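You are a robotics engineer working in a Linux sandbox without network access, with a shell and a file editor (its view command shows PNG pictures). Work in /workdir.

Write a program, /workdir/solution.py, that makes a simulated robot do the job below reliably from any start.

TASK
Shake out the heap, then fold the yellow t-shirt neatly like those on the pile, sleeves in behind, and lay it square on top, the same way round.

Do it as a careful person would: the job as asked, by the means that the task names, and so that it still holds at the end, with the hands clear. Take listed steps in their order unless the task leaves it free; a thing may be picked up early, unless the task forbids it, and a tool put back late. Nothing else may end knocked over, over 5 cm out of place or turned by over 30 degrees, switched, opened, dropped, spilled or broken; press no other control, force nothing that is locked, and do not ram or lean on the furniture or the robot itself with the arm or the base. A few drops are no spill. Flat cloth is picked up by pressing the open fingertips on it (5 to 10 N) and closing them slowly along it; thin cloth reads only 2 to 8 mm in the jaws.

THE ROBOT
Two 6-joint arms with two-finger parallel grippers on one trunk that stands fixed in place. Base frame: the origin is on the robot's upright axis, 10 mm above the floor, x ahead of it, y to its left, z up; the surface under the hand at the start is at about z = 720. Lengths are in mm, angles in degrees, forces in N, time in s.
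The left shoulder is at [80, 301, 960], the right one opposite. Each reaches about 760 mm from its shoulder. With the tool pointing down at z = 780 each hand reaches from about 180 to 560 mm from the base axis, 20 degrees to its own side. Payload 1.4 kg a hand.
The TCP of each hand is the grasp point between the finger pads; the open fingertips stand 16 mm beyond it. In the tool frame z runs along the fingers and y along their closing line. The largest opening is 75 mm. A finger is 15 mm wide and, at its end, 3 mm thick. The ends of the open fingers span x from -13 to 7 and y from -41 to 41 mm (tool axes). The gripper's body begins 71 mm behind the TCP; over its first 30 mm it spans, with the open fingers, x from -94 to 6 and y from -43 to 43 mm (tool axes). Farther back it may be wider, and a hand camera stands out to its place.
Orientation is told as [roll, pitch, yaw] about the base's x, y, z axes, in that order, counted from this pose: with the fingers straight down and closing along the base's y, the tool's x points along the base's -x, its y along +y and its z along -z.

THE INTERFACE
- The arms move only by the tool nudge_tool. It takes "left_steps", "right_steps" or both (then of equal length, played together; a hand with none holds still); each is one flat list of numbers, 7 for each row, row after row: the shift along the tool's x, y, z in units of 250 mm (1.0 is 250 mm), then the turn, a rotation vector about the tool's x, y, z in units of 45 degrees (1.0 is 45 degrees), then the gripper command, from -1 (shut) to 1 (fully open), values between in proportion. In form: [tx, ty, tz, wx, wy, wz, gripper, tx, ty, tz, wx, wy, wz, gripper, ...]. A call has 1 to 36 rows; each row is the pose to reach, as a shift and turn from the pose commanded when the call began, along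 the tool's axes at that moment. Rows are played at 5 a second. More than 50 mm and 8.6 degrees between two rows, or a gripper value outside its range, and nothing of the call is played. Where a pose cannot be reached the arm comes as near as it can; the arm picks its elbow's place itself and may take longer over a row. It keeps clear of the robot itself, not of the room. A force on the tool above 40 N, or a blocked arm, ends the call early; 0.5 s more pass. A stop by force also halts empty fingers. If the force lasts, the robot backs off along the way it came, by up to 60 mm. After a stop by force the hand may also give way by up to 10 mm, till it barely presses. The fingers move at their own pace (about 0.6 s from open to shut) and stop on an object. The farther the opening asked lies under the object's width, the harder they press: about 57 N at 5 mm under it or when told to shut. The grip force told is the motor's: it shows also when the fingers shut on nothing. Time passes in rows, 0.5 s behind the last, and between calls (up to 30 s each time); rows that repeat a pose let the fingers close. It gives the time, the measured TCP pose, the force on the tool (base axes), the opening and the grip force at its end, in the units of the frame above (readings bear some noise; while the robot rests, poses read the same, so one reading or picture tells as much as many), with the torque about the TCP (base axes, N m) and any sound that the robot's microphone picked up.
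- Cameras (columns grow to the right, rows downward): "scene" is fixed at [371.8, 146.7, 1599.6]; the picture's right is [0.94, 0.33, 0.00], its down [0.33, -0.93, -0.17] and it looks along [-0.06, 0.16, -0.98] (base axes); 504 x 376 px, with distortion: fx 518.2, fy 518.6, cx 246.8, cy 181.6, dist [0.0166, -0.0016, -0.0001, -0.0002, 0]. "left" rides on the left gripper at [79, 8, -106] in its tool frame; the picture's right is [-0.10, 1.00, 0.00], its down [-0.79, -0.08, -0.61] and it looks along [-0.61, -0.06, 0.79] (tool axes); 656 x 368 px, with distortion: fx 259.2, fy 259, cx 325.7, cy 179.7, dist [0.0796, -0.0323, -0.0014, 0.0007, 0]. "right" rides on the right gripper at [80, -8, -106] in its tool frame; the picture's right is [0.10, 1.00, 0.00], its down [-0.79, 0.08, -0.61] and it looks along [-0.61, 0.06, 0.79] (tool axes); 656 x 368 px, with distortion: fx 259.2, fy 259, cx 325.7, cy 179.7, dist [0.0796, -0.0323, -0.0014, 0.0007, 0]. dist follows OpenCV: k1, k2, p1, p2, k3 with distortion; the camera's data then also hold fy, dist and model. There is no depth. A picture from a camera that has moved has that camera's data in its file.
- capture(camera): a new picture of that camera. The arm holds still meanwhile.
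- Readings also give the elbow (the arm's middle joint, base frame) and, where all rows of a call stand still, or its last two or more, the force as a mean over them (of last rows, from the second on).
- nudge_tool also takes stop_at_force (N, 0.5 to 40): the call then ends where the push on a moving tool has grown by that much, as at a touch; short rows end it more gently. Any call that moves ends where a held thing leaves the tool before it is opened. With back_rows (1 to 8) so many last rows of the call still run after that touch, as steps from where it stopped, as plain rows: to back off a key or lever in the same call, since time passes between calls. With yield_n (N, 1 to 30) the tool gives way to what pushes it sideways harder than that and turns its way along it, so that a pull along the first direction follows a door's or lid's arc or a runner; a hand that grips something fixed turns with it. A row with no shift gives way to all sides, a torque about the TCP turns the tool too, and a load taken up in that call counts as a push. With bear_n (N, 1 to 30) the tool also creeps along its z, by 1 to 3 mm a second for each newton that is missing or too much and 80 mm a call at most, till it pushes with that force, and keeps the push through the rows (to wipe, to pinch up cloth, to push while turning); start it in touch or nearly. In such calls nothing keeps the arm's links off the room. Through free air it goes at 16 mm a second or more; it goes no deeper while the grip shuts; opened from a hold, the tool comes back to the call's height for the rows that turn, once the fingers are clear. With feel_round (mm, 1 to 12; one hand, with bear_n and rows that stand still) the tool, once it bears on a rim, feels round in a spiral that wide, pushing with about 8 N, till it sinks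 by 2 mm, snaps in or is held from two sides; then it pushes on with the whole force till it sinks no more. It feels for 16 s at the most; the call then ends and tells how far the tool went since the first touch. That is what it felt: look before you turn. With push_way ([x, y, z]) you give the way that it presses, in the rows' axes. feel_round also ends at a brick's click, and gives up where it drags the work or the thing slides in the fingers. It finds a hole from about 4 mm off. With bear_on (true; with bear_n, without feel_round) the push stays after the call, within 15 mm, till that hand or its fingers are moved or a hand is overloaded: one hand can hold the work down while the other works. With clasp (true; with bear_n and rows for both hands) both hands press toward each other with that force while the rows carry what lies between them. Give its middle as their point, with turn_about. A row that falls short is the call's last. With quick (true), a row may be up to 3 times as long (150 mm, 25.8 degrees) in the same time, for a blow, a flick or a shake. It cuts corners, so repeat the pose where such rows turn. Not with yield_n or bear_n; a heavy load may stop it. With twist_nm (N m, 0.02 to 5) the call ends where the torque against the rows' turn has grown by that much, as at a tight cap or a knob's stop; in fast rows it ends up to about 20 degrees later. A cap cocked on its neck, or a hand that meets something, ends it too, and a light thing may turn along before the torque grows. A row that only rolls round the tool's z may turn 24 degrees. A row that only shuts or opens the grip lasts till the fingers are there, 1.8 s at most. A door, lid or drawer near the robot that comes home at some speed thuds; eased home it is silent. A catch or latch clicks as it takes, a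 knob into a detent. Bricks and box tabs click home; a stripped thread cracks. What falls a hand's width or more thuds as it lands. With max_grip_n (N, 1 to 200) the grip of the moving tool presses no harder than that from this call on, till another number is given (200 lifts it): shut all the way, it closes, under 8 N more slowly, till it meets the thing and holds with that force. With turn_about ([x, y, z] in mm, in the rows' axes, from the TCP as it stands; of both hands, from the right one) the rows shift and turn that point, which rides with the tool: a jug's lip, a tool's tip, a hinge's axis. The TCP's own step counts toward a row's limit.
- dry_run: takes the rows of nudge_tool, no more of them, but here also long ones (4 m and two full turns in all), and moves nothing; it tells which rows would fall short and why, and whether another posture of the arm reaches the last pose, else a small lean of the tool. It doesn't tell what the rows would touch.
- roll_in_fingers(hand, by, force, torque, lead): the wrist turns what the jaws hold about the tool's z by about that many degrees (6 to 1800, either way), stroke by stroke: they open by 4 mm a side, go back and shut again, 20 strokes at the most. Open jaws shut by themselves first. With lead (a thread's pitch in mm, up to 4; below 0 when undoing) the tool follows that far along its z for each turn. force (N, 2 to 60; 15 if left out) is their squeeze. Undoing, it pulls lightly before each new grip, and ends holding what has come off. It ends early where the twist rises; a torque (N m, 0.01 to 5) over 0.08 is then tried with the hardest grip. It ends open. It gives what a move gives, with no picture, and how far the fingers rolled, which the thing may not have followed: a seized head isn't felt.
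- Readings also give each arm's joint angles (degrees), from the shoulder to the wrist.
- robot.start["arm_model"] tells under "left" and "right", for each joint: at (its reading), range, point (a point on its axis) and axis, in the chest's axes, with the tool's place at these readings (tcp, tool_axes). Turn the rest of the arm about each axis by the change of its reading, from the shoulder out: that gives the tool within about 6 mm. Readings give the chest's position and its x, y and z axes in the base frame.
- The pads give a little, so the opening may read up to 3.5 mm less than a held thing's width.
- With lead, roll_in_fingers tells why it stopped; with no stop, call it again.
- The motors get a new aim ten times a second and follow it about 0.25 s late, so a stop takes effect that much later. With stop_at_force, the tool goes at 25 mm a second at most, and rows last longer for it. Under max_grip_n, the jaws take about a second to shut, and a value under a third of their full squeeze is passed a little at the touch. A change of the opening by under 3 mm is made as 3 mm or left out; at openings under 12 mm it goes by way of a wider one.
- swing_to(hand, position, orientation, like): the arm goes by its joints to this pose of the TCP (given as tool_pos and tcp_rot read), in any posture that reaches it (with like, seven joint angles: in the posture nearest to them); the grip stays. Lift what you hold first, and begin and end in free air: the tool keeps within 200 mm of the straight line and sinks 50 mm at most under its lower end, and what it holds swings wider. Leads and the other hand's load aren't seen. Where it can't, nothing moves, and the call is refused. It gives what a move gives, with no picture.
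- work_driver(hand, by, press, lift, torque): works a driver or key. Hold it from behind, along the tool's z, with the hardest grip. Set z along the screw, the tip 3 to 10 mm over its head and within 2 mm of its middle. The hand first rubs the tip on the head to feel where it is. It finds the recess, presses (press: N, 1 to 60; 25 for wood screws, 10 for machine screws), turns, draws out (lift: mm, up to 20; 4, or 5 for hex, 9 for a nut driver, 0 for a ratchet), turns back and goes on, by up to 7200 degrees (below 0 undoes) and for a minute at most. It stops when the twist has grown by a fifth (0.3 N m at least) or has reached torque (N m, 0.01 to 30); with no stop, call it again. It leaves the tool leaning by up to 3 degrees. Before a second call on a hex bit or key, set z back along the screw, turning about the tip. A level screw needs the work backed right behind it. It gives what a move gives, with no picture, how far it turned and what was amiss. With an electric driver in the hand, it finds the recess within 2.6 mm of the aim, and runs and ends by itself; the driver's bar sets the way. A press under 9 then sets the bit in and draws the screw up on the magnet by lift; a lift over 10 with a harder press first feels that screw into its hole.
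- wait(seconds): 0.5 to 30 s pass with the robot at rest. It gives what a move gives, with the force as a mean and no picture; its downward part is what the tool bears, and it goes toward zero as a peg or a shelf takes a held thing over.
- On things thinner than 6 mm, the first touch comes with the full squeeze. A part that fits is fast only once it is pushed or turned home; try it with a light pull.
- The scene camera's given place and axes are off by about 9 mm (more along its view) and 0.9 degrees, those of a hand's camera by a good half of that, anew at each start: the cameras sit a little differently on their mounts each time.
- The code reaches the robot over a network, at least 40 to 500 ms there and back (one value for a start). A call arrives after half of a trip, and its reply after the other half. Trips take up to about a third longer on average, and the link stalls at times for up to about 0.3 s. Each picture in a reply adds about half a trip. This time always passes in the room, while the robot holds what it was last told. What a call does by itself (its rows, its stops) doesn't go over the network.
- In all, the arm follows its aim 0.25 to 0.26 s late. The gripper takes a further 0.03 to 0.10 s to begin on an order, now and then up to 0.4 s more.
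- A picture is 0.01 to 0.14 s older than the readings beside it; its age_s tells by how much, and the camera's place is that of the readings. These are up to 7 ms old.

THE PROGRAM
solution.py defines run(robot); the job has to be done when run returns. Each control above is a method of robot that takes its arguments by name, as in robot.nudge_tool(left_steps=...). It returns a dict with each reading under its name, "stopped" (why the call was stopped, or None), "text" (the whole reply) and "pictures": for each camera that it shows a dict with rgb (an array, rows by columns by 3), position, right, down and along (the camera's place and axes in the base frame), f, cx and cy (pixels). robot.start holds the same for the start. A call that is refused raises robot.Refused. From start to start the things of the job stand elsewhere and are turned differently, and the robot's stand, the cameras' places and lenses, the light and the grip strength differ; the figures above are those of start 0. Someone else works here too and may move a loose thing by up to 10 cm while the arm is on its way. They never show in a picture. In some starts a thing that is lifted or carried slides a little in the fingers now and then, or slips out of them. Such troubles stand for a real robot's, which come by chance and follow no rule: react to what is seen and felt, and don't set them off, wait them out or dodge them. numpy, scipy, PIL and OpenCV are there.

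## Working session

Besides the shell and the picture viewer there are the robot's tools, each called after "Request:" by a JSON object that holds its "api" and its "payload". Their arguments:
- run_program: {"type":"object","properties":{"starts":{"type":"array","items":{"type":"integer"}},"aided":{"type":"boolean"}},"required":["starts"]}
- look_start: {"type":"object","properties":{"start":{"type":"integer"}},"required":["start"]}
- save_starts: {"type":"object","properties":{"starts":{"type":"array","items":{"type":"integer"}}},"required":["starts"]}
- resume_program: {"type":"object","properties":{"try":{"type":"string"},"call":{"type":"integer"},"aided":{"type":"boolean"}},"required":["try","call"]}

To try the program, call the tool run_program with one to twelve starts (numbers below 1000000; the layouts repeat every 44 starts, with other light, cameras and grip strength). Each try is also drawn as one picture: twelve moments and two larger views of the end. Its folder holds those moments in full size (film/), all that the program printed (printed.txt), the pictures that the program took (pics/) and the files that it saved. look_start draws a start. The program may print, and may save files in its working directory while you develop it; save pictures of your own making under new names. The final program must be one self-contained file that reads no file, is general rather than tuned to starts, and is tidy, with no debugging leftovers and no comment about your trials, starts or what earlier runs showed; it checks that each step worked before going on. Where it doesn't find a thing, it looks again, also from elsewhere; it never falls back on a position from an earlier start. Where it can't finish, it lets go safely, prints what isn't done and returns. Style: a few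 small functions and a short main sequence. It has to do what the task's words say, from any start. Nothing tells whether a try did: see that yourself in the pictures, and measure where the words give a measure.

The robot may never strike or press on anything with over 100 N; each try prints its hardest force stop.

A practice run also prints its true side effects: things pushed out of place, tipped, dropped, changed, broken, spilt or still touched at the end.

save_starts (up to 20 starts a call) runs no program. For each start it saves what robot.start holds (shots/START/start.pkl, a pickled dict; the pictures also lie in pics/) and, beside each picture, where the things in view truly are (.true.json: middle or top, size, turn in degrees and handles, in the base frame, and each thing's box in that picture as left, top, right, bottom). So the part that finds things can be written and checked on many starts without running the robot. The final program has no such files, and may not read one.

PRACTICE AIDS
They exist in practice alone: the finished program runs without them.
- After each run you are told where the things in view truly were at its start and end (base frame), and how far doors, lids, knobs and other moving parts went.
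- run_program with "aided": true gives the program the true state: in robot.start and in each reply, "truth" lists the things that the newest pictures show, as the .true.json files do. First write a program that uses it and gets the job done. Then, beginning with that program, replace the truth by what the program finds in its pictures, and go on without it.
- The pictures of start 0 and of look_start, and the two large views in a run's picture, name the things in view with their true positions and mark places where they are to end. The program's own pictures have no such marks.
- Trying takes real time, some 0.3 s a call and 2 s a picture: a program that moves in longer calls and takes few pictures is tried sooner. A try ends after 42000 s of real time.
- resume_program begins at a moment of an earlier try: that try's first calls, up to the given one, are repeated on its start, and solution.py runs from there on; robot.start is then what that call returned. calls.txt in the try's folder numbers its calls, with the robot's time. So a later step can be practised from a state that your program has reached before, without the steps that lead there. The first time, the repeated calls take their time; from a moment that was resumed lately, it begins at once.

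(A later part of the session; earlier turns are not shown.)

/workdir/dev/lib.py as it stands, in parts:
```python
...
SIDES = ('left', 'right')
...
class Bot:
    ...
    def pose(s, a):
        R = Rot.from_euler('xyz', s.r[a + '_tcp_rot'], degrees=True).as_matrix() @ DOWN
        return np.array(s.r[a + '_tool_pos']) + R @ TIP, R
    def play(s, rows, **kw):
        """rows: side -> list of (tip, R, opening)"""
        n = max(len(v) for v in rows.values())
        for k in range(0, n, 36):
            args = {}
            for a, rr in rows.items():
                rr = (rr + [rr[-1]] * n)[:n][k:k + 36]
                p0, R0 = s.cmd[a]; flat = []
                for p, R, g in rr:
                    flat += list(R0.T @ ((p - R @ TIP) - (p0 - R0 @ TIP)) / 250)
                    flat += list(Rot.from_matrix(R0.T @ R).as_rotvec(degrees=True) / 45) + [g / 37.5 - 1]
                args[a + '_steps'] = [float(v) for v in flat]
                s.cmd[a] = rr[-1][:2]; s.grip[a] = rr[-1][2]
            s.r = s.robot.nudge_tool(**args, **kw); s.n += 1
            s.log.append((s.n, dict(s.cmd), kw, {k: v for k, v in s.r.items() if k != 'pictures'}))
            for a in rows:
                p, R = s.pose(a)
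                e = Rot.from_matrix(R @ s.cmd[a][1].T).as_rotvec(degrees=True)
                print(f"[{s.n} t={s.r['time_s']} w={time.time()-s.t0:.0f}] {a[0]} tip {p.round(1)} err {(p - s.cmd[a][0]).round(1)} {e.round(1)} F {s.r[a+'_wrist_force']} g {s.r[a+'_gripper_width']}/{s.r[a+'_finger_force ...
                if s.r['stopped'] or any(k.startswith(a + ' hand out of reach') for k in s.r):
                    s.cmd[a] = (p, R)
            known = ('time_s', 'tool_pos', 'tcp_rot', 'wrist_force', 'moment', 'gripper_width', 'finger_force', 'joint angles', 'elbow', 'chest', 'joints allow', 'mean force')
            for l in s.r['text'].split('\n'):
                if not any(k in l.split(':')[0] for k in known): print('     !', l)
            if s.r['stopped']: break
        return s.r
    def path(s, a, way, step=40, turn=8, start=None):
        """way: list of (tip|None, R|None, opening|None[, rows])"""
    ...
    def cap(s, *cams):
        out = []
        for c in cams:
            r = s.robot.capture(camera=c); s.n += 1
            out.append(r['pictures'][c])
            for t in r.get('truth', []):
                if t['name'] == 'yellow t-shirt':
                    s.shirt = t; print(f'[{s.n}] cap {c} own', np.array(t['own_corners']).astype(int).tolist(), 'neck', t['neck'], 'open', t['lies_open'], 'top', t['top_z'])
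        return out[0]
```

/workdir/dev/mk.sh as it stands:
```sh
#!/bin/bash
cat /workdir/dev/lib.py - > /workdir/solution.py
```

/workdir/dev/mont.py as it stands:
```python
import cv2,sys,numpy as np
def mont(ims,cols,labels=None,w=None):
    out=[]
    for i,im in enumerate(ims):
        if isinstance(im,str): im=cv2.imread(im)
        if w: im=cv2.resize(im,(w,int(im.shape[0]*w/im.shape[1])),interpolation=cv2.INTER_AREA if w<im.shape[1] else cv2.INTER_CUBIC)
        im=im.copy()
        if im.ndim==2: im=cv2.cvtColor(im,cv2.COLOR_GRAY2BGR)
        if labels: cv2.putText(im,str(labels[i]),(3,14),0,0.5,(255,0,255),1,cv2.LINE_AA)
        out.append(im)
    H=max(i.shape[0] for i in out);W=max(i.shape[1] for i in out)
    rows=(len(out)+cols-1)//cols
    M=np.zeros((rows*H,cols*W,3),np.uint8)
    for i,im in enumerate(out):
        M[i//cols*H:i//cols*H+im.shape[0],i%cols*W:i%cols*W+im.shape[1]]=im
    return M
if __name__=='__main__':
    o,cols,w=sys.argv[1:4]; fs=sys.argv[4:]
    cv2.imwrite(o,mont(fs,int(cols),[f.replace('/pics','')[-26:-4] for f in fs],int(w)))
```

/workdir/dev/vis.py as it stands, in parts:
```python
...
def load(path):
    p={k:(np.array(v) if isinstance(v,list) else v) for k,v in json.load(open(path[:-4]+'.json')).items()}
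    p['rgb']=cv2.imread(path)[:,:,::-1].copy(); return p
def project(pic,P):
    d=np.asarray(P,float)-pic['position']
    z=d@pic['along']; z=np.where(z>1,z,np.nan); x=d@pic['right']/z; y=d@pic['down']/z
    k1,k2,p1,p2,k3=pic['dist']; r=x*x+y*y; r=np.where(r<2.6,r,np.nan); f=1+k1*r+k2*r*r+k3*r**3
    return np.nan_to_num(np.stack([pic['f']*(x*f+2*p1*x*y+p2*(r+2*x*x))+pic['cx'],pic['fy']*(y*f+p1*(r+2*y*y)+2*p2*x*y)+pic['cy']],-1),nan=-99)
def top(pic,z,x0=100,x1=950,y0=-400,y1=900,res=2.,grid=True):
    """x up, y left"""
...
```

Request:
{"api": "run_program", "payload": {"starts": [0,1,12,19], "aided": true}}

```text
start 0: the program ran to its end; ended at 89 s after 80 calls; force stops 0; side effects: gift tee is still touched; picture: runs/005_start0/film.png
truly, at the start (base frame, mm): yellow t-shirt middle [441.0, 305.0, 752.0], its own corners (two of the hem, then the upper outer ends) [[438.0, 384.0, 722.0], [445.0, 312.0, 722.0], [341.0, 258.0, 721.0], [519.0, 358.0, 721.0]], the middle of its top edge [416.0, 222.0, 725.0], 20% lying open; folded yellow t-shirt middle [356.0, -78.0, 752.0], turned -105.0 degrees; folded yellow t-shirt middle [366.0, -79.0, 730.0], turned -108.0 degrees
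truly, at the end (base frame, mm): yellow t-shirt middle [453.0, 302.0, 1121.0], its own corners (two of the hem, then the upper outer ends) [[448.0, 330.0, 1023.0], [476.0, 305.0, 1039.0], [440.0, 210.0, 1019.0], [432.0, 364.0, 1000.0]], the middle of its top edge [506.0, 286.0, 1055.0], 14% lying open; folded yellow t-shirt middle [356.0, -78.0, 752.0], turned -105.0 degrees; folded yellow t-shirt middle [366.0, -79.0, 730.0], turned -108.0 degrees
0, 725.0] open 0.2 top 831.0
[62 t=66.0 w=50] r tip [353.  -77.2 852.6] err [-3.   0.8  0.6] [-0.   0.1 -0. ] F [-4.9, -4.8, -0.1] g 75.0/0.0  
[63] cap right own [[438, 384, 722], [445, 312, 722], [341, 258, 721], [519, 358, 721]] neck [416.0, 222.0, 725.0] open 0.2 top 831.0
[64] cap scene own [[438, 384, 722], [445, 312, 722], [341, 258, 721], [519, 358, 721]] neck [416.0, 222.0, 725.0] open 0.2 top 831.0
[65 t=68.7 w=52] r tip [384.  -76.5 809.6] err [-2.   1.5 -2.4] [0.  0.6 0.4] F [3.8, 1.4, -0.4] g 75.0/0.0  
[66] cap right own [[438, 384, 722], [445, 312, 722], [341, 258, 721], [519, 358, 721]] neck [416.0, 222.0, 725.0] open 0.2 top 831.0
[67] cap scene own [[438, 384, 722], [445, 312, 722], [341, 258, 721], [519, 358, 721]] neck [416.0, 222.0, 725.0] open 0.2 top 831.0
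[68 t=72.5 w=55] r tip [356.  -78.6 810. ] err [-0.  -0.6 -2. ] [-0.1  0.4 -0.3] F [1.9, 2.5, -0.5] g 75.0/0.1  
[69] cap right own [[438, 384, 722], [445, 312, 722], [341, 258, 721], [519, 358, 721]] neck [416.0, 222.0, 725.0] open 0.2 top 831.0
[70] cap scene own [[438, 384, 722], [445, 312, 722], [341, 258, 721], [519, 358, 721]] neck [416.0, 222.0, 725.0] open 0.2 top 831.0
[71 t=75.2 w=57] r tip [415.  -76.6 979.6] err [-1.   1.4 -2.4] [0.1 0.4 0.6] F [-1.0, -0.4, -1.7] g 75.0/0.1  
[72] cap right own [[438, 384, 722], [445, 312, 722], [341, 258, 721], [519, 358, 721]] neck [416.0, 222.0, 725.0] open 0.2 top 831.0
[73] cap scene own [[438, 384, 722], [445, 312, 722], [341, 258, 721], [519, 358, 721]] neck [416.0, 222.0, 725.0] open 0.2 top 831.0
[74 t=77.8 w=59] r tip [ 306.6 -127.2  903.7] err [0.6 0.8 1.7] [-0.  -0.4  0.3] F [-6.3, -3.3, -0.6] g 75.0/0.0  
[75] cap right own [[438, 384, 722], [445, 312, 722], [341, 258, 721], [519, 358, 721]] neck [416.0, 222.0, 725.0] open 0.2 top 831.0
[76] cap scene own [[438, 384, 722], [445, 312, 722], [341, 258, 721], [519, 358, 721]] neck [416.0, 222.0, 725.0] open 0.2 top 831.0
WALL 1799018878.6225476
[77 t=80.2 w=61] r tip [ 252.2 -350.6  949.5] err [ 2.2 -0.6 -0.5] [-0.5 -0.5 -0.5] F [3.0, -1.4, 1.6] g 75.0/0.0  
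[78 t=88.3 w=142] l tip [ 442.8  304.  1208.9] err [  1.8  -1.  -11.1] [ 0.1  2.2 -0. ] F [-2.4, 0.2, -5.5] g 3.9/54.1  
[79] cap scene own [[446, 332, 1023], [474, 308, 1039], [447, 210, 1018], [447, 360, 1001]] neck [504.0, 290.0, 1054.0] open 0.14 top 1257.0
[80] cap left own [[449, 331, 1023], [477, 305, 1039], [447, 208, 1019], [441, 364, 1000]] neck [507.0, 287.0, 1055.0] open 0.14 top 1257.0
WALL 1799018969.3975563

start 1: the program ran to its end; ended at 94 s after 80 calls; force stops 0; side effects: gift tee is still touched; picture: runs/005_start1/film.png
truly, at the start (base frame, mm): yellow t-shirt middle [437.0, 291.0, 756.0], its own corners (two of the hem, then the upper outer ends) [[437.0, 370.0, 726.0], [442.0, 298.0, 726.0], [336.0, 248.0, 726.0], [517.0, 341.0, 726.0]], the middle of its top edge [409.0, 209.0, 730.0], 20% lying open; folded yellow t-shirt middle [367.0, -92.0, 756.0], turned -95.0 degrees; folded yellow t-shirt middle [377.0, -91.0, 735.0], turned -97.0 degrees
truly, at the end (base frame, mm): yellow t-shirt middle [453.0, 292.0, 1120.0], its own corners (two of the hem, then the upper outer ends) [[445.0, 315.0, 1026.0], [467.0, 302.0, 1033.0], [476.0, 210.0, 1012.0], [414.0, 350.0, 1000.0]], the middle of its top edge [508.0, 290.0, 1053.0], 15% lying open; folded yellow t-shirt middle [367.0, -92.0, 756.0], turned -95.0 degrees; folded yellow t-shirt middle [377.0, -91.0, 735.0], turned -97.0 degrees
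0] open 0.2 top 836.0
[62 t=67.3 w=50] r tip [365.3 -93.6 857. ] err [-1.7 -1.6  1. ] [ 0.1  0.2 -0.4] F [-5.3, -4.3, -0.7] g 75.0/0.1  
[63] cap right own [[437, 370, 726], [442, 298, 726], [336, 248, 726], [517, 341, 726]] neck [409.0, 209.0, 730.0] open 0.2 top 836.0
[64] cap scene own [[437, 370, 726], [442, 298, 726], [336, 248, 726], [517, 341, 726]] neck [409.0, 209.0, 730.0] open 0.2 top 836.0
[65 t=69.9 w=52] r tip [395.3 -91.7 815. ] err [-1.7  0.3 -1. ] [-0.   0.6  0.3] F [0.9, 0.3, -0.4] g 75.0/0.1  
[66] cap right own [[437, 370, 726], [442, 298, 726], [336, 248, 726], [517, 341, 726]] neck [409.0, 209.0, 730.0] open 0.2 top 836.0
[67] cap scene own [[437, 370, 726], [442, 298, 726], [336, 248, 726], [517, 341, 726]] neck [409.0, 209.0, 730.0] open 0.2 top 836.0
[68 t=73.7 w=55] r tip [367.2 -91.8 814.6] err [ 0.2  0.2 -1.4] [-0.   0.2 -0.4] F [5.2, 2.9, -1.3] g 75.0/0.1  
[69] cap right own [[437, 370, 726], [442, 298, 726], [336, 248, 726], [517, 341, 726]] neck [409.0, 209.0, 730.0] open 0.2 top 836.0
[70] cap scene own [[437, 370, 726], [442, 298, 726], [336, 248, 726], [517, 341, 726]] neck [409.0, 209.0, 730.0] open 0.2 top 836.0
[71 t=76.6 w=57] r tip [425.  -90.6 985. ] err [-2.   1.4 -1. ] [-0.3  0.2  0.4] F [-3.3, -2.7, -3.1] g 75.0/0.0  
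[72] cap right own [[437, 370, 726], [442, 298, 726], [336, 248, 726], [517, 341, 726]] neck [409.0, 209.0, 730.0] open 0.2 top 836.0
[73] cap scene own [[437, 370, 726], [442, 298, 726], [336, 248, 726], [517, 341, 726]] neck [409.0, 209.0, 730.0] open 0.2 top 836.0
[74 t=79.2 w=59] r tip [ 315.4 -140.9  908.2] err [-1.6  1.1  2.2] [-0.1 -0.5  0.3] F [-4.7, -3.2, 0.0] g 75.0/0.0  
[75] cap right own [[437, 370, 726], [442, 298, 726], [336, 248, 726], [517, 341, 726]] neck [409.0, 209.0, 730.0] open 0.2 top 836.0
[76] cap scene own [[437, 370, 726], [442, 298, 726], [336, 248, 726], [517, 341, 726]] neck [409.0, 209.0, 730.0] open 0.2 top 836.0
WALL 1799018878.5216825
[77 t=81.6 w=61] r tip [ 249.2 -351.1  950.5] err [-0.8 -1.1  0.5] [-0.3  0.1  0.1] F [1.7, 0.8, 0.2] g 75.0/0.1  
[78 t=93.7 w=200] l tip [ 438.2  290.3 1213.1] err [  1.2  -0.7 -10.9] [ 0.3  2.4 -0.3] F [-1.2, 1.8, -5.4] g 4.4/38.4  
[79] cap scene own [[441, 312, 1026], [464, 299, 1032], [472, 209, 1012], [392, 341, 1003]] neck [506.0, 289.0, 1052.0] open 0.15 top 1256.0
[80] cap left own [[445, 316, 1027], [468, 303, 1033], [466, 212, 1011], [404, 339, 1001]] neck [509.0, 289.0, 1053.0] open 0.15 top 1256.0
WALL 1799019025.1997778

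start 12: the program ran to its end; ended at 92 s after 80 calls; force stops 0; side effects: gift tee is still touched; picture: runs/005_start12/film.png
truly, at the start (base frame, mm): yellow t-shirt middle [444.0, 323.0, 752.0], its own corners (two of the hem, then the upper outer ends) [[447.0, 244.0, 722.0], [439.0, 316.0, 722.0], [542.0, 372.0, 722.0], [366.0, 270.0, 722.0]], the middle of its top edge [467.0, 407.0, 725.0], 20% lying open; folded yellow t-shirt middle [362.0, 49.0, 752.0], turned -116.0 degrees; folded yellow t-shirt middle [371.0, 53.0, 730.0], turned -119.0 degrees
truly, at the end (base frame, mm): yellow t-shirt middle [459.0, 319.0, 1082.0], its own corners (two of the hem, then the upper outer ends) [[509.0, 263.0, 1080.0], [511.0, 378.0, 1072.0], [454.0, 390.0, 924.0], [494.0, 272.0, 965.0]], the middle of its top edge [414.0, 306.0, 952.0], 12% lying open
4, 722], [439, 316, 722], [542, 372, 722], [366, 270, 722]] neck [467.0, 407.0, 725.0] open 0.2 top 831.0
[64] cap scene own [[447, 244, 722], [439, 316, 722], [542, 372, 722], [366, 270, 722]] neck [467.0, 407.0, 725.0] open 0.2 top 831.0
[65 t=71.5 w=53] r tip [390.1  49.4 809.2] err [-1.9  0.4 -2.8] [-0.1  0.3  0.3] F [5.0, 5.5, -1.1] g 75.0/0.0  
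[66] cap right own [[447, 244, 722], [439, 316, 722], [542, 372, 722], [366, 270, 722]] neck [467.0, 407.0, 725.0] open 0.2 top 831.0
[67] cap scene own [[447, 244, 722], [439, 316, 722], [542, 372, 722], [366, 270, 722]] neck [467.0, 407.0, 725.0] open 0.2 top 831.0
[68 t=75.4 w=56] r tip [361.7  48.7 809.5] err [-0.3 -0.3 -2.5] [-0.4  0.4 -0.3] F [-2.2, -2.2, 0.3] g 75.0/0.1  
[69] cap right own [[447, 244, 722], [439, 316, 722], [542, 372, 722], [366, 270, 722]] neck [467.0, 407.0, 725.0] open 0.2 top 831.0
[70] cap scene own [[447, 244, 722], [439, 316, 722], [542, 372, 722], [366, 270, 722]] neck [467.0, 407.0, 725.0] open 0.2 top 831.0
[71 t=78.3 w=58] r tip [419.7  50.3 977.2] err [-2.3  1.3 -4.8] [-0.5  0.2  0.5] F [-5.9, -5.4, -3.1] g 75.0/0.0  
[72] cap right own [[447, 244, 722], [439, 316, 722], [542, 372, 722], [366, 270, 722]] neck [467.0, 407.0, 725.0] open 0.2 top 831.0
[73] cap scene own [[447, 244, 722], [439, 316, 722], [542, 372, 722], [366, 270, 722]] neck [467.0, 407.0, 725.0] open 0.2 top 831.0
   margin right -99.0
[74 t=80.4 w=60] r tip [363.8  21.8 942.2] err [51.8 22.8 40.2] [ 17.3 -16.9   7.8] F [-1.3, -0.9, 0.3] g 75.0/0.1  
     ! right hand out of reach, approached as far as the arm can: row 4 (row 4: joint 4 at its end (1 is at the shoulder); short by 6.0 mm and 3.0 degrees)
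[75] cap right own [[447, 244, 722], [439, 316, 722], [542, 372, 722], [366, 270, 722]] neck [467.0, 407.0, 725.0] open 0.2 top 831.0
[76] cap scene own [[447, 244, 722], [439, 316, 722], [542, 372, 722], [366, 270, 722]] neck [467.0, 407.0, 725.0] open 0.2 top 831.0
WALL 1799018880.1417468
[77 t=83.7 w=63] r tip [ 252.4 -349.2  948.3] err [ 2.4  0.8 -1.7] [-0.9 -0.5 -0.3] F [1.6, 0.7, 0.7] g 75.0/0.1  
[78 t=91.0 w=133] l tip [ 443.5  321.8 1210.3] err [-0.5 -1.2 -9.7] [0.1 1.7 0.2] F [0.2, 0.3, -2.3] g 4.4/43.8  
[79] cap scene own [[507, 264, 1079], [510, 379, 1072], [447, 395, 925], [487, 277, 964]] neck [412.0, 315.0, 952.0] open 0.12 top 1241.0
[80] cap left own [[502, 262, 1079], [512, 376, 1071], [443, 387, 923], [491, 275, 964]] neck [416.0, 305.0, 952.0] open 0.11 top 1241.0
WALL 1799018960.520638

start 19: the program ran to its end; ended at 113 s after 80 calls; force stops 0; side effects: gift tee is still touched; picture: runs/005_start19/film.png
truly, at the start (base frame, mm): yellow t-shirt middle [468.0, 332.0, 754.0], its own corners (two of the hem, then the upper outer ends) [[472.0, 253.0, 724.0], [464.0, 325.0, 724.0], [567.0, 381.0, 723.0], [391.0, 278.0, 723.0]], the middle of its top edge [492.0, 416.0, 727.0], 20% lying open; folded yellow t-shirt middle [382.0, -12.0, 753.0], turned -74.0 degrees; folded yellow t-shirt middle [391.0, -1.0, 732.0], turned -76.0 degrees
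truly, at the end (base frame, mm): yellow t-shirt middle [480.0, 328.0, 1084.0], its own corners (two of the hem, then the upper outer ends) [[501.0, 266.0, 1078.0], [545.0, 372.0, 1075.0], [483.0, 388.0, 923.0], [480.0, 287.0, 962.0]], the middle of its top edge [424.0, 302.0, 959.0], 10% lying open; folded yellow t-shirt middle [382.0, -12.0, 753.0], turned -74.0 degrees; folded yellow t-shirt middle [391.0, -1.0, 732.0], turned -76.0 degrees
 [567, 381, 723], [391, 278, 723]] neck [492.0, 416.0, 727.0] open 0.2 top 833.0
[64] cap scene own [[472, 253, 724], [464, 325, 724], [567, 381, 723], [391, 278, 723]] neck [492.0, 416.0, 727.0] open 0.2 top 833.0
[65 t=87.2 w=61] r tip [409.3 -11.6 810.1] err [-2.7  0.4 -2.9] [-0.   0.5  0.5] F [-2.8, -2.0, -1.5] g 75.0/0.0  
[66] cap right own [[472, 253, 724], [464, 325, 724], [567, 381, 723], [391, 278, 723]] neck [492.0, 416.0, 727.0] open 0.2 top 833.0
[67] cap scene own [[472, 253, 724], [464, 325, 724], [567, 381, 723], [391, 278, 723]] neck [492.0, 416.0, 727.0] open 0.2 top 833.0
[68 t=91.9 w=64] r tip [382.9 -14.4 811.8] err [ 0.9 -2.4 -1.2] [-0.2  0.4 -0.6] F [5.6, 5.1, -1.6] g 75.0/0.1  
[69] cap right own [[472, 253, 724], [464, 325, 724], [567, 381, 723], [391, 278, 723]] neck [492.0, 416.0, 727.0] open 0.2 top 833.0
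[70] cap scene own [[472, 253, 724], [464, 325, 724], [567, 381, 723], [391, 278, 723]] neck [492.0, 416.0, 727.0] open 0.2 top 833.0
[71 t=95.7 w=67] r tip [440.7 -10.7 981.8] err [-1.3  1.3 -1.2] [-0.1  0.   0.3] F [-5.6, -4.3, -2.4] g 75.0/0.1  
[72] cap right own [[472, 253, 724], [464, 325, 724], [567, 381, 723], [391, 278, 723]] neck [492.0, 416.0, 727.0] open 0.2 top 833.0
[73] cap scene own [[472, 253, 724], [464, 325, 724], [567, 381, 723], [391, 278, 723]] neck [492.0, 416.0, 727.0] open 0.2 top 833.0
   margin right -12.146536690371107
[74 t=98.9 w=69] r tip [368.7 -46.9 929.2] err [36.7 15.1 26.2] [ 10.1 -13.1   5. ] F [-6.4, -5.5, -2.9] g 75.0/0.1  
     ! right hand out of reach, approached as far as the arm can: row 5 (row 5: joint 4 at its end (1 is at the shoulder); short by 4.0 mm and 2.0 degrees)
[75] cap right own [[472, 253, 724], [464, 325, 724], [567, 381, 723], [391, 278, 723]] neck [492.0, 416.0, 727.0] open 0.2 top 833.0
[76] cap scene own [[472, 253, 724], [464, 325, 724], [567, 381, 723], [391, 278, 723]] neck [492.0, 416.0, 727.0] open 0.2 top 833.0
WALL 1799018888.8750157
[77 t=102.8 w=72] r tip [ 250.8 -350.5  952.3] err [ 0.8 -0.5  2.3] [-0.8  0.1  0. ] F [3.1, -0.5, 2.4] g 75.0/0.1  
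[78 t=111.2 w=151] l tip [ 470.6  331.  1210.7] err [  2.6  -1.  -11.3] [ 0.   2.1 -0.6] F [1.2, 1.2, 1.3] g 4.2/39.8  
[79] cap scene own [[506, 267, 1078], [544, 375, 1075], [476, 397, 925], [490, 285, 962]] neck [427.0, 301.0, 959.0] open 0.11 top 1245.0
[80] cap left own [[502, 268, 1077], [545, 374, 1075], [486, 393, 925], [481, 290, 962]] neck [426.0, 309.0, 958.0] open 0.11 top 1245.0
WALL 1799018981.0638423
```

```bash
cd /workdir; grep WALL runs/*/printed.txt; ls runs runs/005*
```

```text
runs/005_start0/printed.txt:WALL 1799018818.5181162
runs/005_start0/printed.txt:WALL 1799018878.6225476
runs/005_start0/printed.txt:WALL 1799018969.3975563
runs/005_start1/printed.txt:WALL 1799018818.4947264
runs/005_start1/printed.txt:WALL 1799018878.5216825
runs/005_start1/printed.txt:WALL 1799019025.1997778
runs/005_start12/printed.txt:WALL 1799018818.8977625
runs/005_start12/printed.txt:WALL 1799018880.1417468
runs/005_start12/printed.txt:WALL 1799018960.520638
runs/005_start19/printed.txt:WALL 1799018818.5160637
runs/005_start19/printed.txt:WALL 1799018888.8750157
runs/005_start19/printed.txt:WALL 1799018981.0638423
runs:
002_start2
003_start0
004_start3
005_start0
005_start1
005_start12
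005_start19

runs/005_start0:
calls.txt
film
film.png
log.pkl
pics
printed.txt
solution.py

runs/005_start1:
calls.txt
film
film.png
log.pkl
pics
printed.txt
solution.py

runs/005_start12:
calls.txt
film
film.png
log.pkl
pics
printed.txt
solution.py

runs/005_start19:
calls.txt
film
film.png
log.pkl
pics
printed.txt
solution.py
```

```bash
cd /workdir; for s in 0 12; do grep ' l tip' runs/005_start$s/printed.txt | sed -n 7,34p | cut -c1-110; echo; done; python3 dev/mont.py view/a.png 4 490 $(ls runs/005_start1/pics/*.png | grep -v /000_ | sed -n '2,9p;14,21p')
```

```text
[21 t=23.2 w=19] l tip [261.1 502.1 741.9] err [1.1 2.1 1.9] [ 0.7  0.2 -0.3] F [0.6, 0.2, 2.0] g 39.5/0.1  
[22 t=24.1 w=19] l tip [259.4 501.1 732.2] err [-0.6  1.1  2.2] [ 0.5  0.4 -0.3] F [-0.5, -0.3, 0.3] g 39.5/0.
[23 t=25.0 w=20] l tip [260.1 501.4 727. ] err [0.1 1.4 2. ] [ 0.5  0.4 -0.3] F [-0.6, -0.4, -0.4] g 39.5/0.0 
[24 t=25.9 w=20] l tip [259.6 501.5 721.6] err [-0.4  1.5  1.6] [ 0.4  0.5 -0.3] F [0.9, -0.1, 0.1] g 39.5/0.1
[25 t=26.7 w=21] l tip [259.6 501.9 721.1] err [-0.4  1.9  6.1] [ 0.5  0.4 -0.3] F [0.6, -0.6, 5.4] g 39.5/0.0
[26 t=27.6 w=21] l tip [260.1 501.5 720.7] err [ 0.1  1.5 10.7] [ 0.5  0.5 -0.4] F [-3.0, -3.6, 10.9] g 39.5/0
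[27 t=28.5 w=22] l tip [259.8 501.9 720.5] err [-0.2  1.9 15.5] [ 0.5  0.5 -0.3] F [-2.1, -3.7, 15.3] g 39.2/0
[30 t=32.2 w=25] l tip [399.8 562.2 742.2] err [-0.2  2.2  2.2] [ 0.5  0.3 -0.5] F [-0.7, 0.3, 2.4] g 39.5/0.2
[31 t=33.1 w=26] l tip [399.8 562.  732.1] err [-0.2  2.   2.1] [ 0.5  0.4 -0.6] F [-2.1, -1.7, 2.5] g 39.5/0.
[32 t=34.0 w=26] l tip [399.2 562.7 727.1] err [-0.8  2.7  2.1] [ 0.5  0.4 -0.3] F [3.2, 2.4, 0.5] g 39.5/0.1 
[33 t=34.8 w=27] l tip [400.1 562.8 722.8] err [0.1 2.8 2.8] [ 0.6  0.2 -0.2] F [0.9, 1.0, 1.8] g 39.5/0.0  
[34 t=35.7 w=27] l tip [400.1 562.6 721.4] err [0.1 2.6 6.4] [ 0.5  0.3 -0.2] F [-2.8, -0.6, 2.9] g 39.5/0.1  
[35 t=36.5 w=28] l tip [400.1 562.8 721.2] err [ 0.1  2.8 11.2] [ 0.5  0.3 -0.2] F [-1.4, -0.4, 4.5] g 39.5/0.
[36 t=37.4 w=28] l tip [399.9 562.6 720.8] err [-0.1  2.6 15.8] [ 0.5  0.4 -0.2] F [-2.5, -2.6, 6.6] g 39.5/0.
[39 t=42.8 w=32] l tip [401.7 561.4 742. ] err [1.7 1.4 2. ] [ 0.4  0.3 -0.7] F [0.8, 1.2, 1.0] g 39.5/0.0  
[40 t=43.6 w=33] l tip [400.1 561.8 732.2] err [0.1 1.8 2.2] [ 0.4  0.3 -0.6] F [-2.8, -2.4, 1.5] g 39.5/0.1  
[41 t=44.5 w=34] l tip [402.1 560.6 727.4] err [2.1 0.6 2.4] [ 0.4  0.2 -0.8] F [-0.9, -0.6, 2.7] g 39.5/0.1  
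[42 t=45.4 w=34] l tip [400.4 562.  721.8] err [0.4 2.  1.8] [ 0.4  0.3 -0.6] F [0.3, 0.0, 1.6] g 39.5/0.1  
[43 t=46.3 w=35] l tip [401.2 562.  720.7] err [1.2 2.  5.7] [ 0.4  0.2 -0.6] F [-0.7, -0.9, 3.3] g 39.5/0.0  
[44 t=47.2 w=35] l tip [400.5 562.5 720.2] err [ 0.5  2.5 10.2] [ 0.4  0.3 -0.6] F [-3.6, -2.9, 6.5] g 39.5/0.
[45 t=48.0 w=36] l tip [401.  562.1 720.1] err [ 1.   2.1 15.1] [ 0.3  0.2 -0.6] F [-3.4, -2.5, 7.5] g 39.5/0.
[48 t=53.4 w=40] l tip [559.4 563.3 740.3] err [-0.6  3.3  0.3] [0.5 0.5 0.5] F [1.0, 0.5, 1.3] g 39.5/0.0  
[49 t=54.2 w=40] l tip [560.9 562.8 732.1] err [0.9 2.8 2.1] [0.7 0.2 0.4] F [-3.5, -1.4, 1.1] g 39.5/0.1  
[50 t=55.1 w=41] l tip [559.5 563.1 726.5] err [-0.5  3.1  1.5] [0.5 0.5 0.4] F [-0.8, -0.9, 0.9] g 39.5/0.1  
[51 t=56.0 w=42] l tip [559.6 562.9 726.2] err [-0.4  2.9  6.2] [0.5 0.5 0.4] F [-3.6, -1.9, 2.4] g 39.5/0.0  
[52 t=56.9 w=42] l tip [559.5 563.1 725.8] err [-0.5  3.1 10.8] [0.5 0.5 0.4] F [-3.1, -1.7, 4.0] g 39.5/0.1  
[53 t=57.8 w=43] l tip [559.6 563.1 725.6] err [-0.4  3.1 15.6] [0.5 0.5 0.4] F [-3.3, -1.9, 5.8] g 39.5/0.0  
[54 t=58.6 w=43] l tip [559.3 563.  725.2] err [-0.7  3.  20.2] [0.5 0.6 0.4] F [-6.6, -3.9, 7.8] g 39.5/0.0  

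[21 t=23.6 w=18] l tip [261.9 502.3 740.5] err [1.9 2.3 0.5] [ 0.3 -0.2  0. ] F [-0.3, -0.5, 1.9] g 39.6/0.2  
[22 t=24.5 w=19] l tip [260.4 501.2 730.9] err [0.4 1.2 0.9] [0.1 0.  0. ] F [-0.3, -0.5, 2.0] g 39.6/0.1  
[23 t=25.4 w=19] l tip [261.1 501.3 727.3] err [1.1 1.3 2.3] [ 0.3 -0.1 -0.1] F [-1.5, -0.3, 1.1] g 39.6/0.0  
[24 t=26.3 w=20] l tip [260.2 500.9 722.5] err [0.2 0.9 2.5] [0.2 0.  0. ] F [-0.2, 0.5, 1.8] g 39.6/0.0  
[25 t=27.3 w=21] l tip [260.5 500.4 722.2] err [0.5 0.4 7.2] [ 0.4  0.1 -0. ] F [-5.1, -1.5, 8.0] g 39.6/0.0  
[26 t=28.2 w=21] l tip [260.1 501.1 721.8] err [ 0.1  1.1 11.8] [0.4 0.1 0.1] F [-2.6, -2.0, 10.7] g 39.3/0.0 
[27 t=29.1 w=22] l tip [260.3 500.8 721.5] err [ 0.3  0.8 16.5] [0.5 0.2 0.1] F [-0.8, -1.6, 12.7] g 39.3/0.0 
[30 t=33.0 w=25] l tip [400.1 563.1 741.7] err [0.1 3.1 1.7] [ 0.3 -0.2  0. ] F [-2.7, -1.6, 1.2] g 39.6/0.1  
[31 t=33.9 w=26] l tip [399.7 562.  732.1] err [-0.3  2.   2.1] [ 0.2 -0.1 -0.1] F [0.4, 0.8, 0.5] g 39.6/0.0 
[32 t=34.8 w=26] l tip [399.  562.1 727.1] err [-1.   2.1  2.1] [ 0.1  0.  -0. ] F [0.9, 0.6, 2.0] g 39.6/0.1 
[33 t=35.7 w=27] l tip [399.9 562.5 723.7] err [-0.1  2.5  3.7] [ 0.3 -0.2 -0.1] F [1.4, 0.0, 0.4] g 39.6/0.1 
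[34 t=36.6 w=27] l tip [400.2 562.6 722.9] err [0.2 2.6 7.9] [ 0.3 -0.2 -0.1] F [-2.4, -1.2, 1.8] g 39.6/0.2  
[35 t=37.5 w=28] l tip [400.2 562.8 722.4] err [ 0.2  2.8 12.4] [ 0.3 -0.2 -0.1] F [-4.0, -1.7, 4.5] g 39.6/0.
[36 t=38.4 w=29] l tip [400.2 562.8 722.1] err [ 0.2  2.8 17.1] [ 0.3 -0.2 -0.1] F [-2.4, -1.0, 7.2] g 39.6/0.
[39 t=43.9 w=33] l tip [400.7 558.5 741. ] err [ 0.7 -1.5  1. ] [ 0.3 -0.3 -0.3] F [-2.5, -2.7, 1.7] g 39.6/0.
[40 t=44.8 w=33] l tip [400.1 558.4 731.3] err [ 0.1 -1.6  1.3] [ 0.2 -0.1 -0.3] F [-4.2, -2.6, 1.2] g 39.6/0.
[41 t=45.7 w=34] l tip [399.  559.1 727. ] err [-1.  -0.9  2. ] [ 0.1  0.  -0.2] F [-0.4, -0.6, 0.9] g 39.6/0.
[42 t=46.6 w=35] l tip [399.6 559.4 724.9] err [-0.4 -0.6  4.9] [ 0.1 -0.  -0.2] F [2.0, 3.0, 1.1] g 39.6/0.1 
[43 t=47.5 w=35] l tip [398.7 559.6 723.6] err [-1.3 -0.4  8.6] [ 0.1 -0.  -0.1] F [-2.3, -1.6, 5.0] g 39.6/0.
[44 t=48.5 w=36] l tip [399.7 559.  723.8] err [-0.3 -1.  13.8] [ 0.   0.  -0.2] F [-3.3, -1.5, 7.0] g 39.3/0.
[45 t=49.4 w=36] l tip [399.8 558.9 723.5] err [-0.2 -1.1 18.5] [ 0.   0.  -0.4] F [-3.7, -1.8, 9.3] g 39.3/0.
[48 t=54.9 w=40] l tip [561.6 563.1 743.1] err [1.6 3.1 3.1] [ 0.3 -0.1  0.3] F [0.1, -0.3, 0.8] g 39.6/0.2  
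[49 t=55.8 w=41] l tip [561.4 563.1 734.2] err [1.4 3.1 4.2] [ 0.3 -0.2  0.3] F [1.3, 0.0, 1.7] g 39.6/0.0  
[50 t=56.7 w=42] l tip [560.9 562.6 730.4] err [0.9 2.6 5.4] [ 0.3 -0.2  0.3] F [0.1, -1.0, 1.1] g 39.6/0.1  
[51 t=57.6 w=42] l tip [560.9 562.7 730.2] err [ 0.9  2.7 10.2] [ 0.3 -0.2  0.3] F [1.7, 0.8, 2.4] g 39.6/0.1 
[52 t=58.5 w=43] l tip [561.  563.  729.9] err [ 1.   3.  14.9] [ 0.3 -0.2  0.3] F [-1.7, 0.6, 2.7] g 39.6/0.1
[53 t=59.4 w=43] l tip [560.3 563.7 729. ] err [ 0.3  3.7 19. ] [ 0.4 -0.2  0.4] F [-3.8, -2.1, 7.4] g 39.6/0.
[54 t=60.3 w=44] l tip [560.6 563.1 728.9] err [ 0.6  3.1 23.9] [ 0.5 -0.1  0.3] F [-6.8, -3.5, 8.3] g 39.6/0.
```

View /workdir/view/a.png

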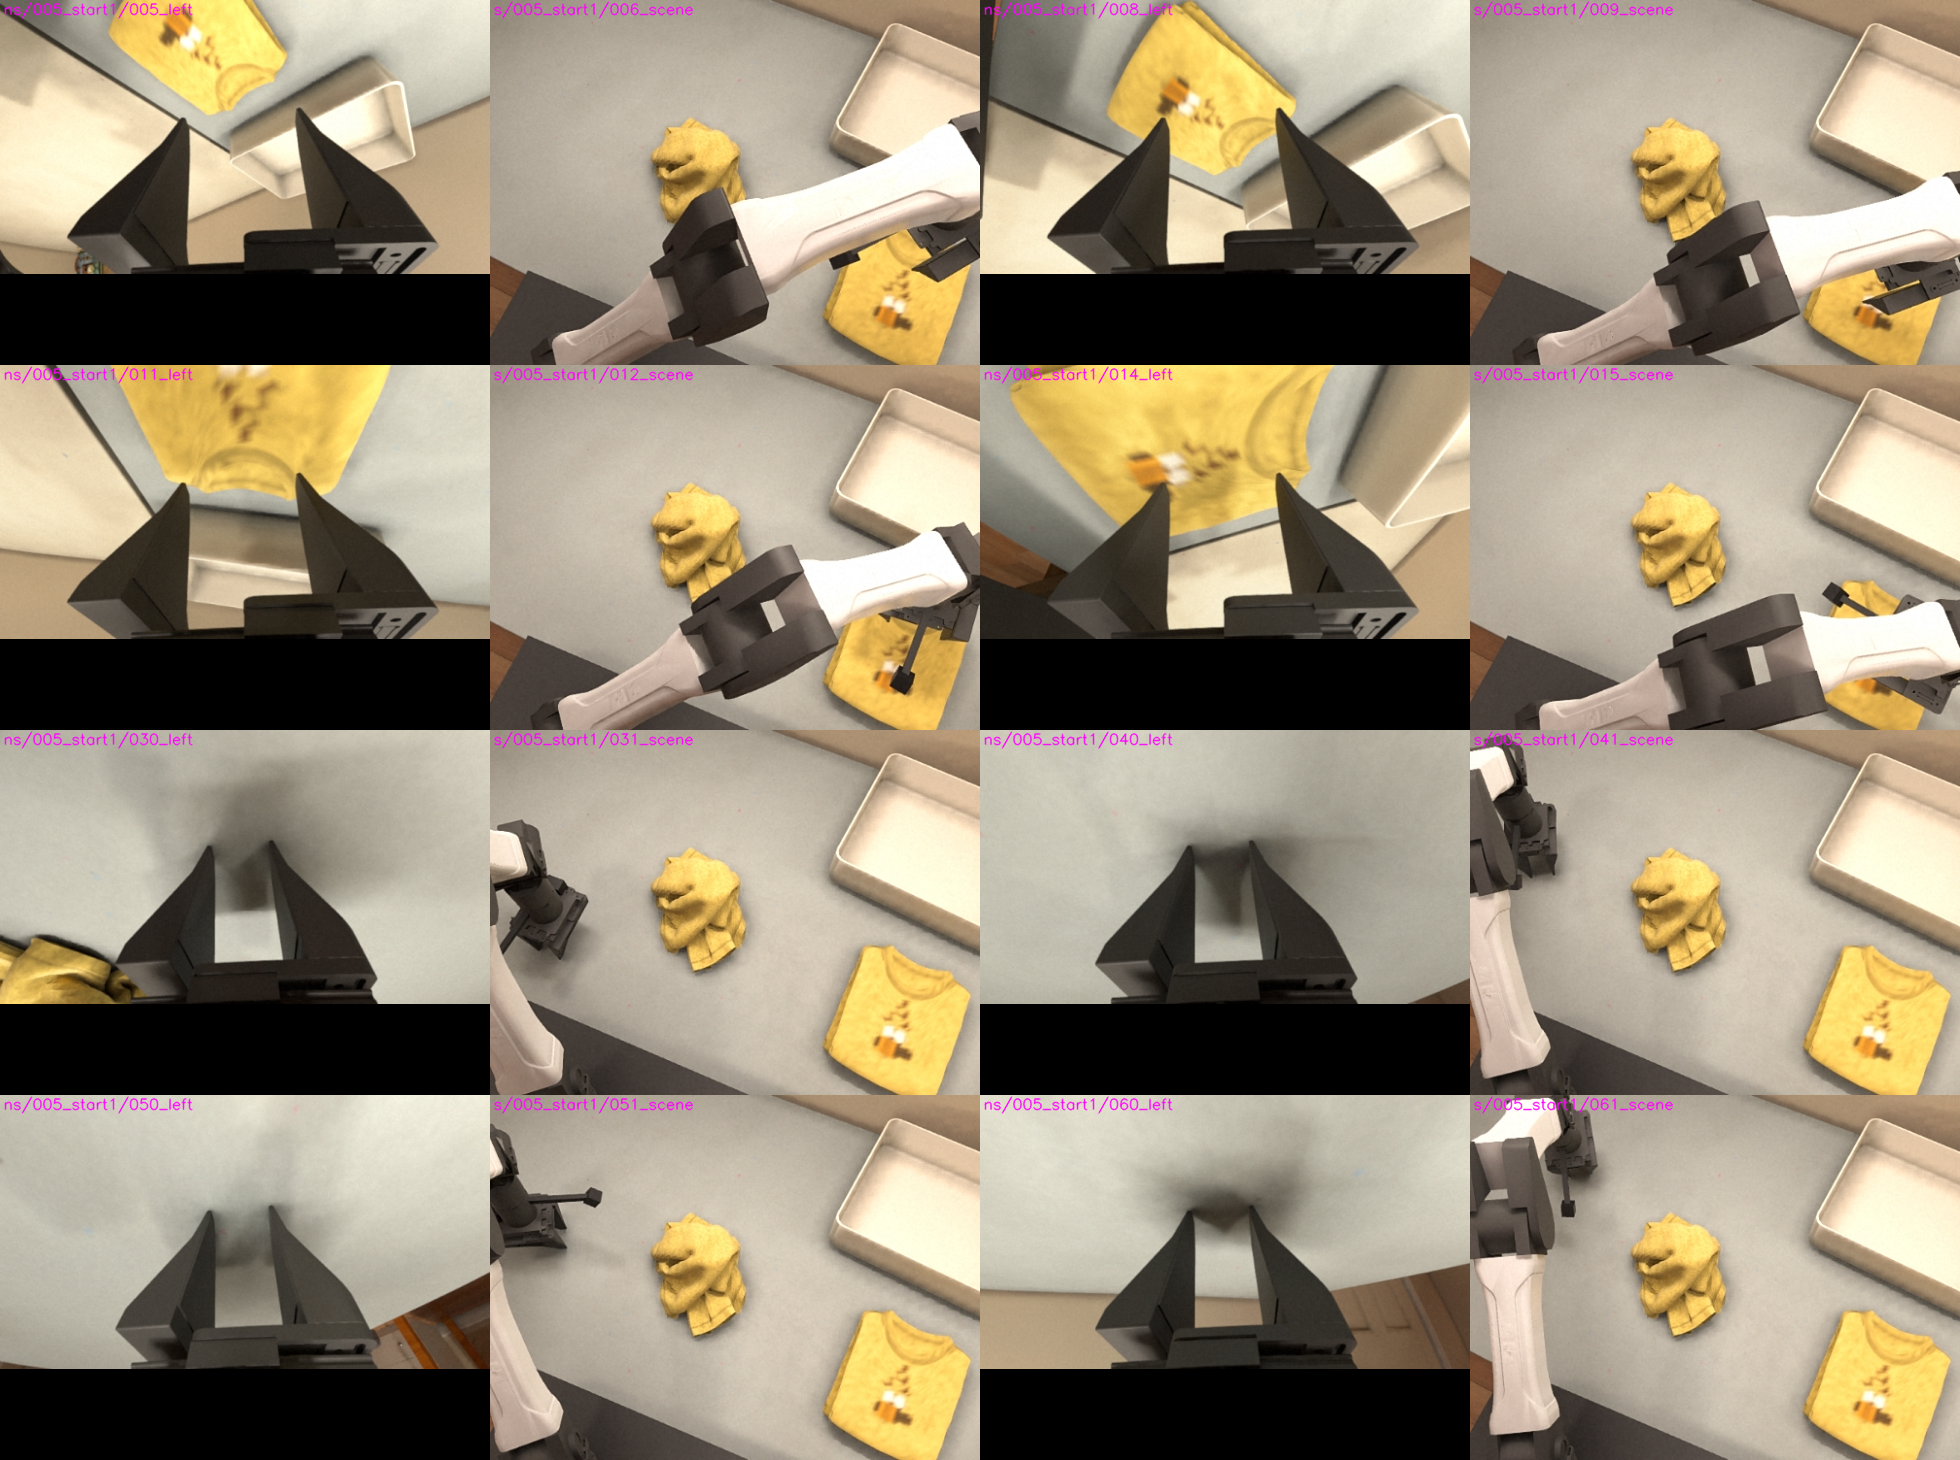

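```bash
cd /workdir; python3 - <<'E'
import sys; sys.path.insert(0,'/workdir/dev')
from vis import *; from mont import mont
ims=[]
for i in (19,8,18,14,5,16):
    t=json.load(open(f'/workdir/shots/{i}/pics/000_scene.true.json'))['things'][0]; z=t['own_corners'][0][2]+3
    x,y,_=t['centre']
    im=top(load(f'/workdir/shots/{i}/pics/000_scene.png'),z,x-150,x+150,y-150,y+150,.6)
    for k,p in enumerate(t['own_corners']+[t['neck']]):
        q=(int((y+150-p[1])/.6),int((x+150-p[0])/.6)); cv2.circle(im,q,3,(0,0,255),-1); cv2.putText(im,str(k),q,0,.6,(0,0,255))
    for k,p in enumerate(t['corners']):
        q=(int((y+150-p[1])/.6),int((x+150-p[0])/.6)); cv2.circle(im,q,3,(0,155,0),-1)
    ims.append(im)
cv2.imwrite('/workdir/view/a.png',mont(ims,3))
import pickle
from lib import *
for i in range(20):
    s=pickle.load(open(f'/workdir/shots/{i}/start.pkl','rb'))
    class R: start=s
    b=Bot(R); o=[]
    for a in SIDES:
        p,Rr=b.pose(a); o+=[(Rr.T@(s['pictures'][a]['position']-s[a+'_tool_pos'])).round(),(Rr.T@s['pictures'][a]['along']).round(2)]
    print(i,*o)
E
```

```text
0 [  79.    8. -106.] [-0.61 -0.06  0.79] [  79.   -9. -107.] [-0.61  0.06  0.79]
1 [  79.    8. -106.] [-0.61 -0.06  0.79] [  79.   -9. -107.] [-0.61  0.06  0.79]
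2 [  78.    8. -106.] [-0.61 -0.06  0.79] [  79.   -9. -107.] [-0.61  0.06  0.79]
3 [  79.    8. -106.] [-0.61 -0.06  0.79] [  79.   -9. -107.] [-0.61  0.06  0.79]
4 [  78.    8. -106.] [-0.61 -0.06  0.79] [  79.   -9. -107.] [-0.61  0.06  0.79]
5 [  79.    7. -106.] [-0.61 -0.06  0.79] [  79.   -9. -107.] [-0.61  0.06  0.79]
6 [  79.    8. -106.] [-0.61 -0.06  0.79] [  79.   -9. -107.] [-0.61  0.06  0.79]
7 [  79.    8. -106.] [-0.61 -0.06  0.79] [  79.   -9. -107.] [-0.61  0.06  0.79]
8 [  79.    8. -106.] [-0.61 -0.06  0.79] [  79.   -9. -107.] [-0.61  0.06  0.79]
9 [  79.    7. -106.] [-0.61 -0.06  0.79] [  79.   -8. -107.] [-0.61  0.06  0.79]
10 [  79.    8. -106.] [-0.61 -0.06  0.79] [  79.   -9. -107.] [-0.61  0.06  0.79]
11 [  78.    8. -106.] [-0.61 -0.06  0.79] [  79.   -9. -107.] [-0.61  0.06  0.79]
12 [  79.    8. -106.] [-0.61 -0.06  0.79] [  79.   -9. -107.] [-0.61  0.06  0.79]
13 [  79.    8. -106.] [-0.61 -0.06  0.79] [  79.   -9. -107.] [-0.61  0.06  0.79]
14 [  79.    8. -106.] [-0.61 -0.06  0.79] [  79.   -9. -107.] [-0.61  0.06  0.79]
15 [  79.    8. -106.] [-0.61 -0.06  0.79] [  79.   -9. -107.] [-0.61  0.06  0.79]
16 [  79.    8. -106.] [-0.61 -0.06  0.79] [  79.   -9. -107.] [-0.61  0.06  0.79]
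17 [  78.    8. -106.] [-0.61 -0.06  0.79] [  79.   -9. -107.] [-0.61  0.06  0.79]
18 [  78.    8. -106.] [-0.61 -0.06  0.79] [  79.   -9. -107.] [-0.61  0.06  0.79]
19 [  79.    8. -106.] [-0.61 -0.06  0.79] [  79.   -9. -107.] [-0.61  0.06  0.79]
```

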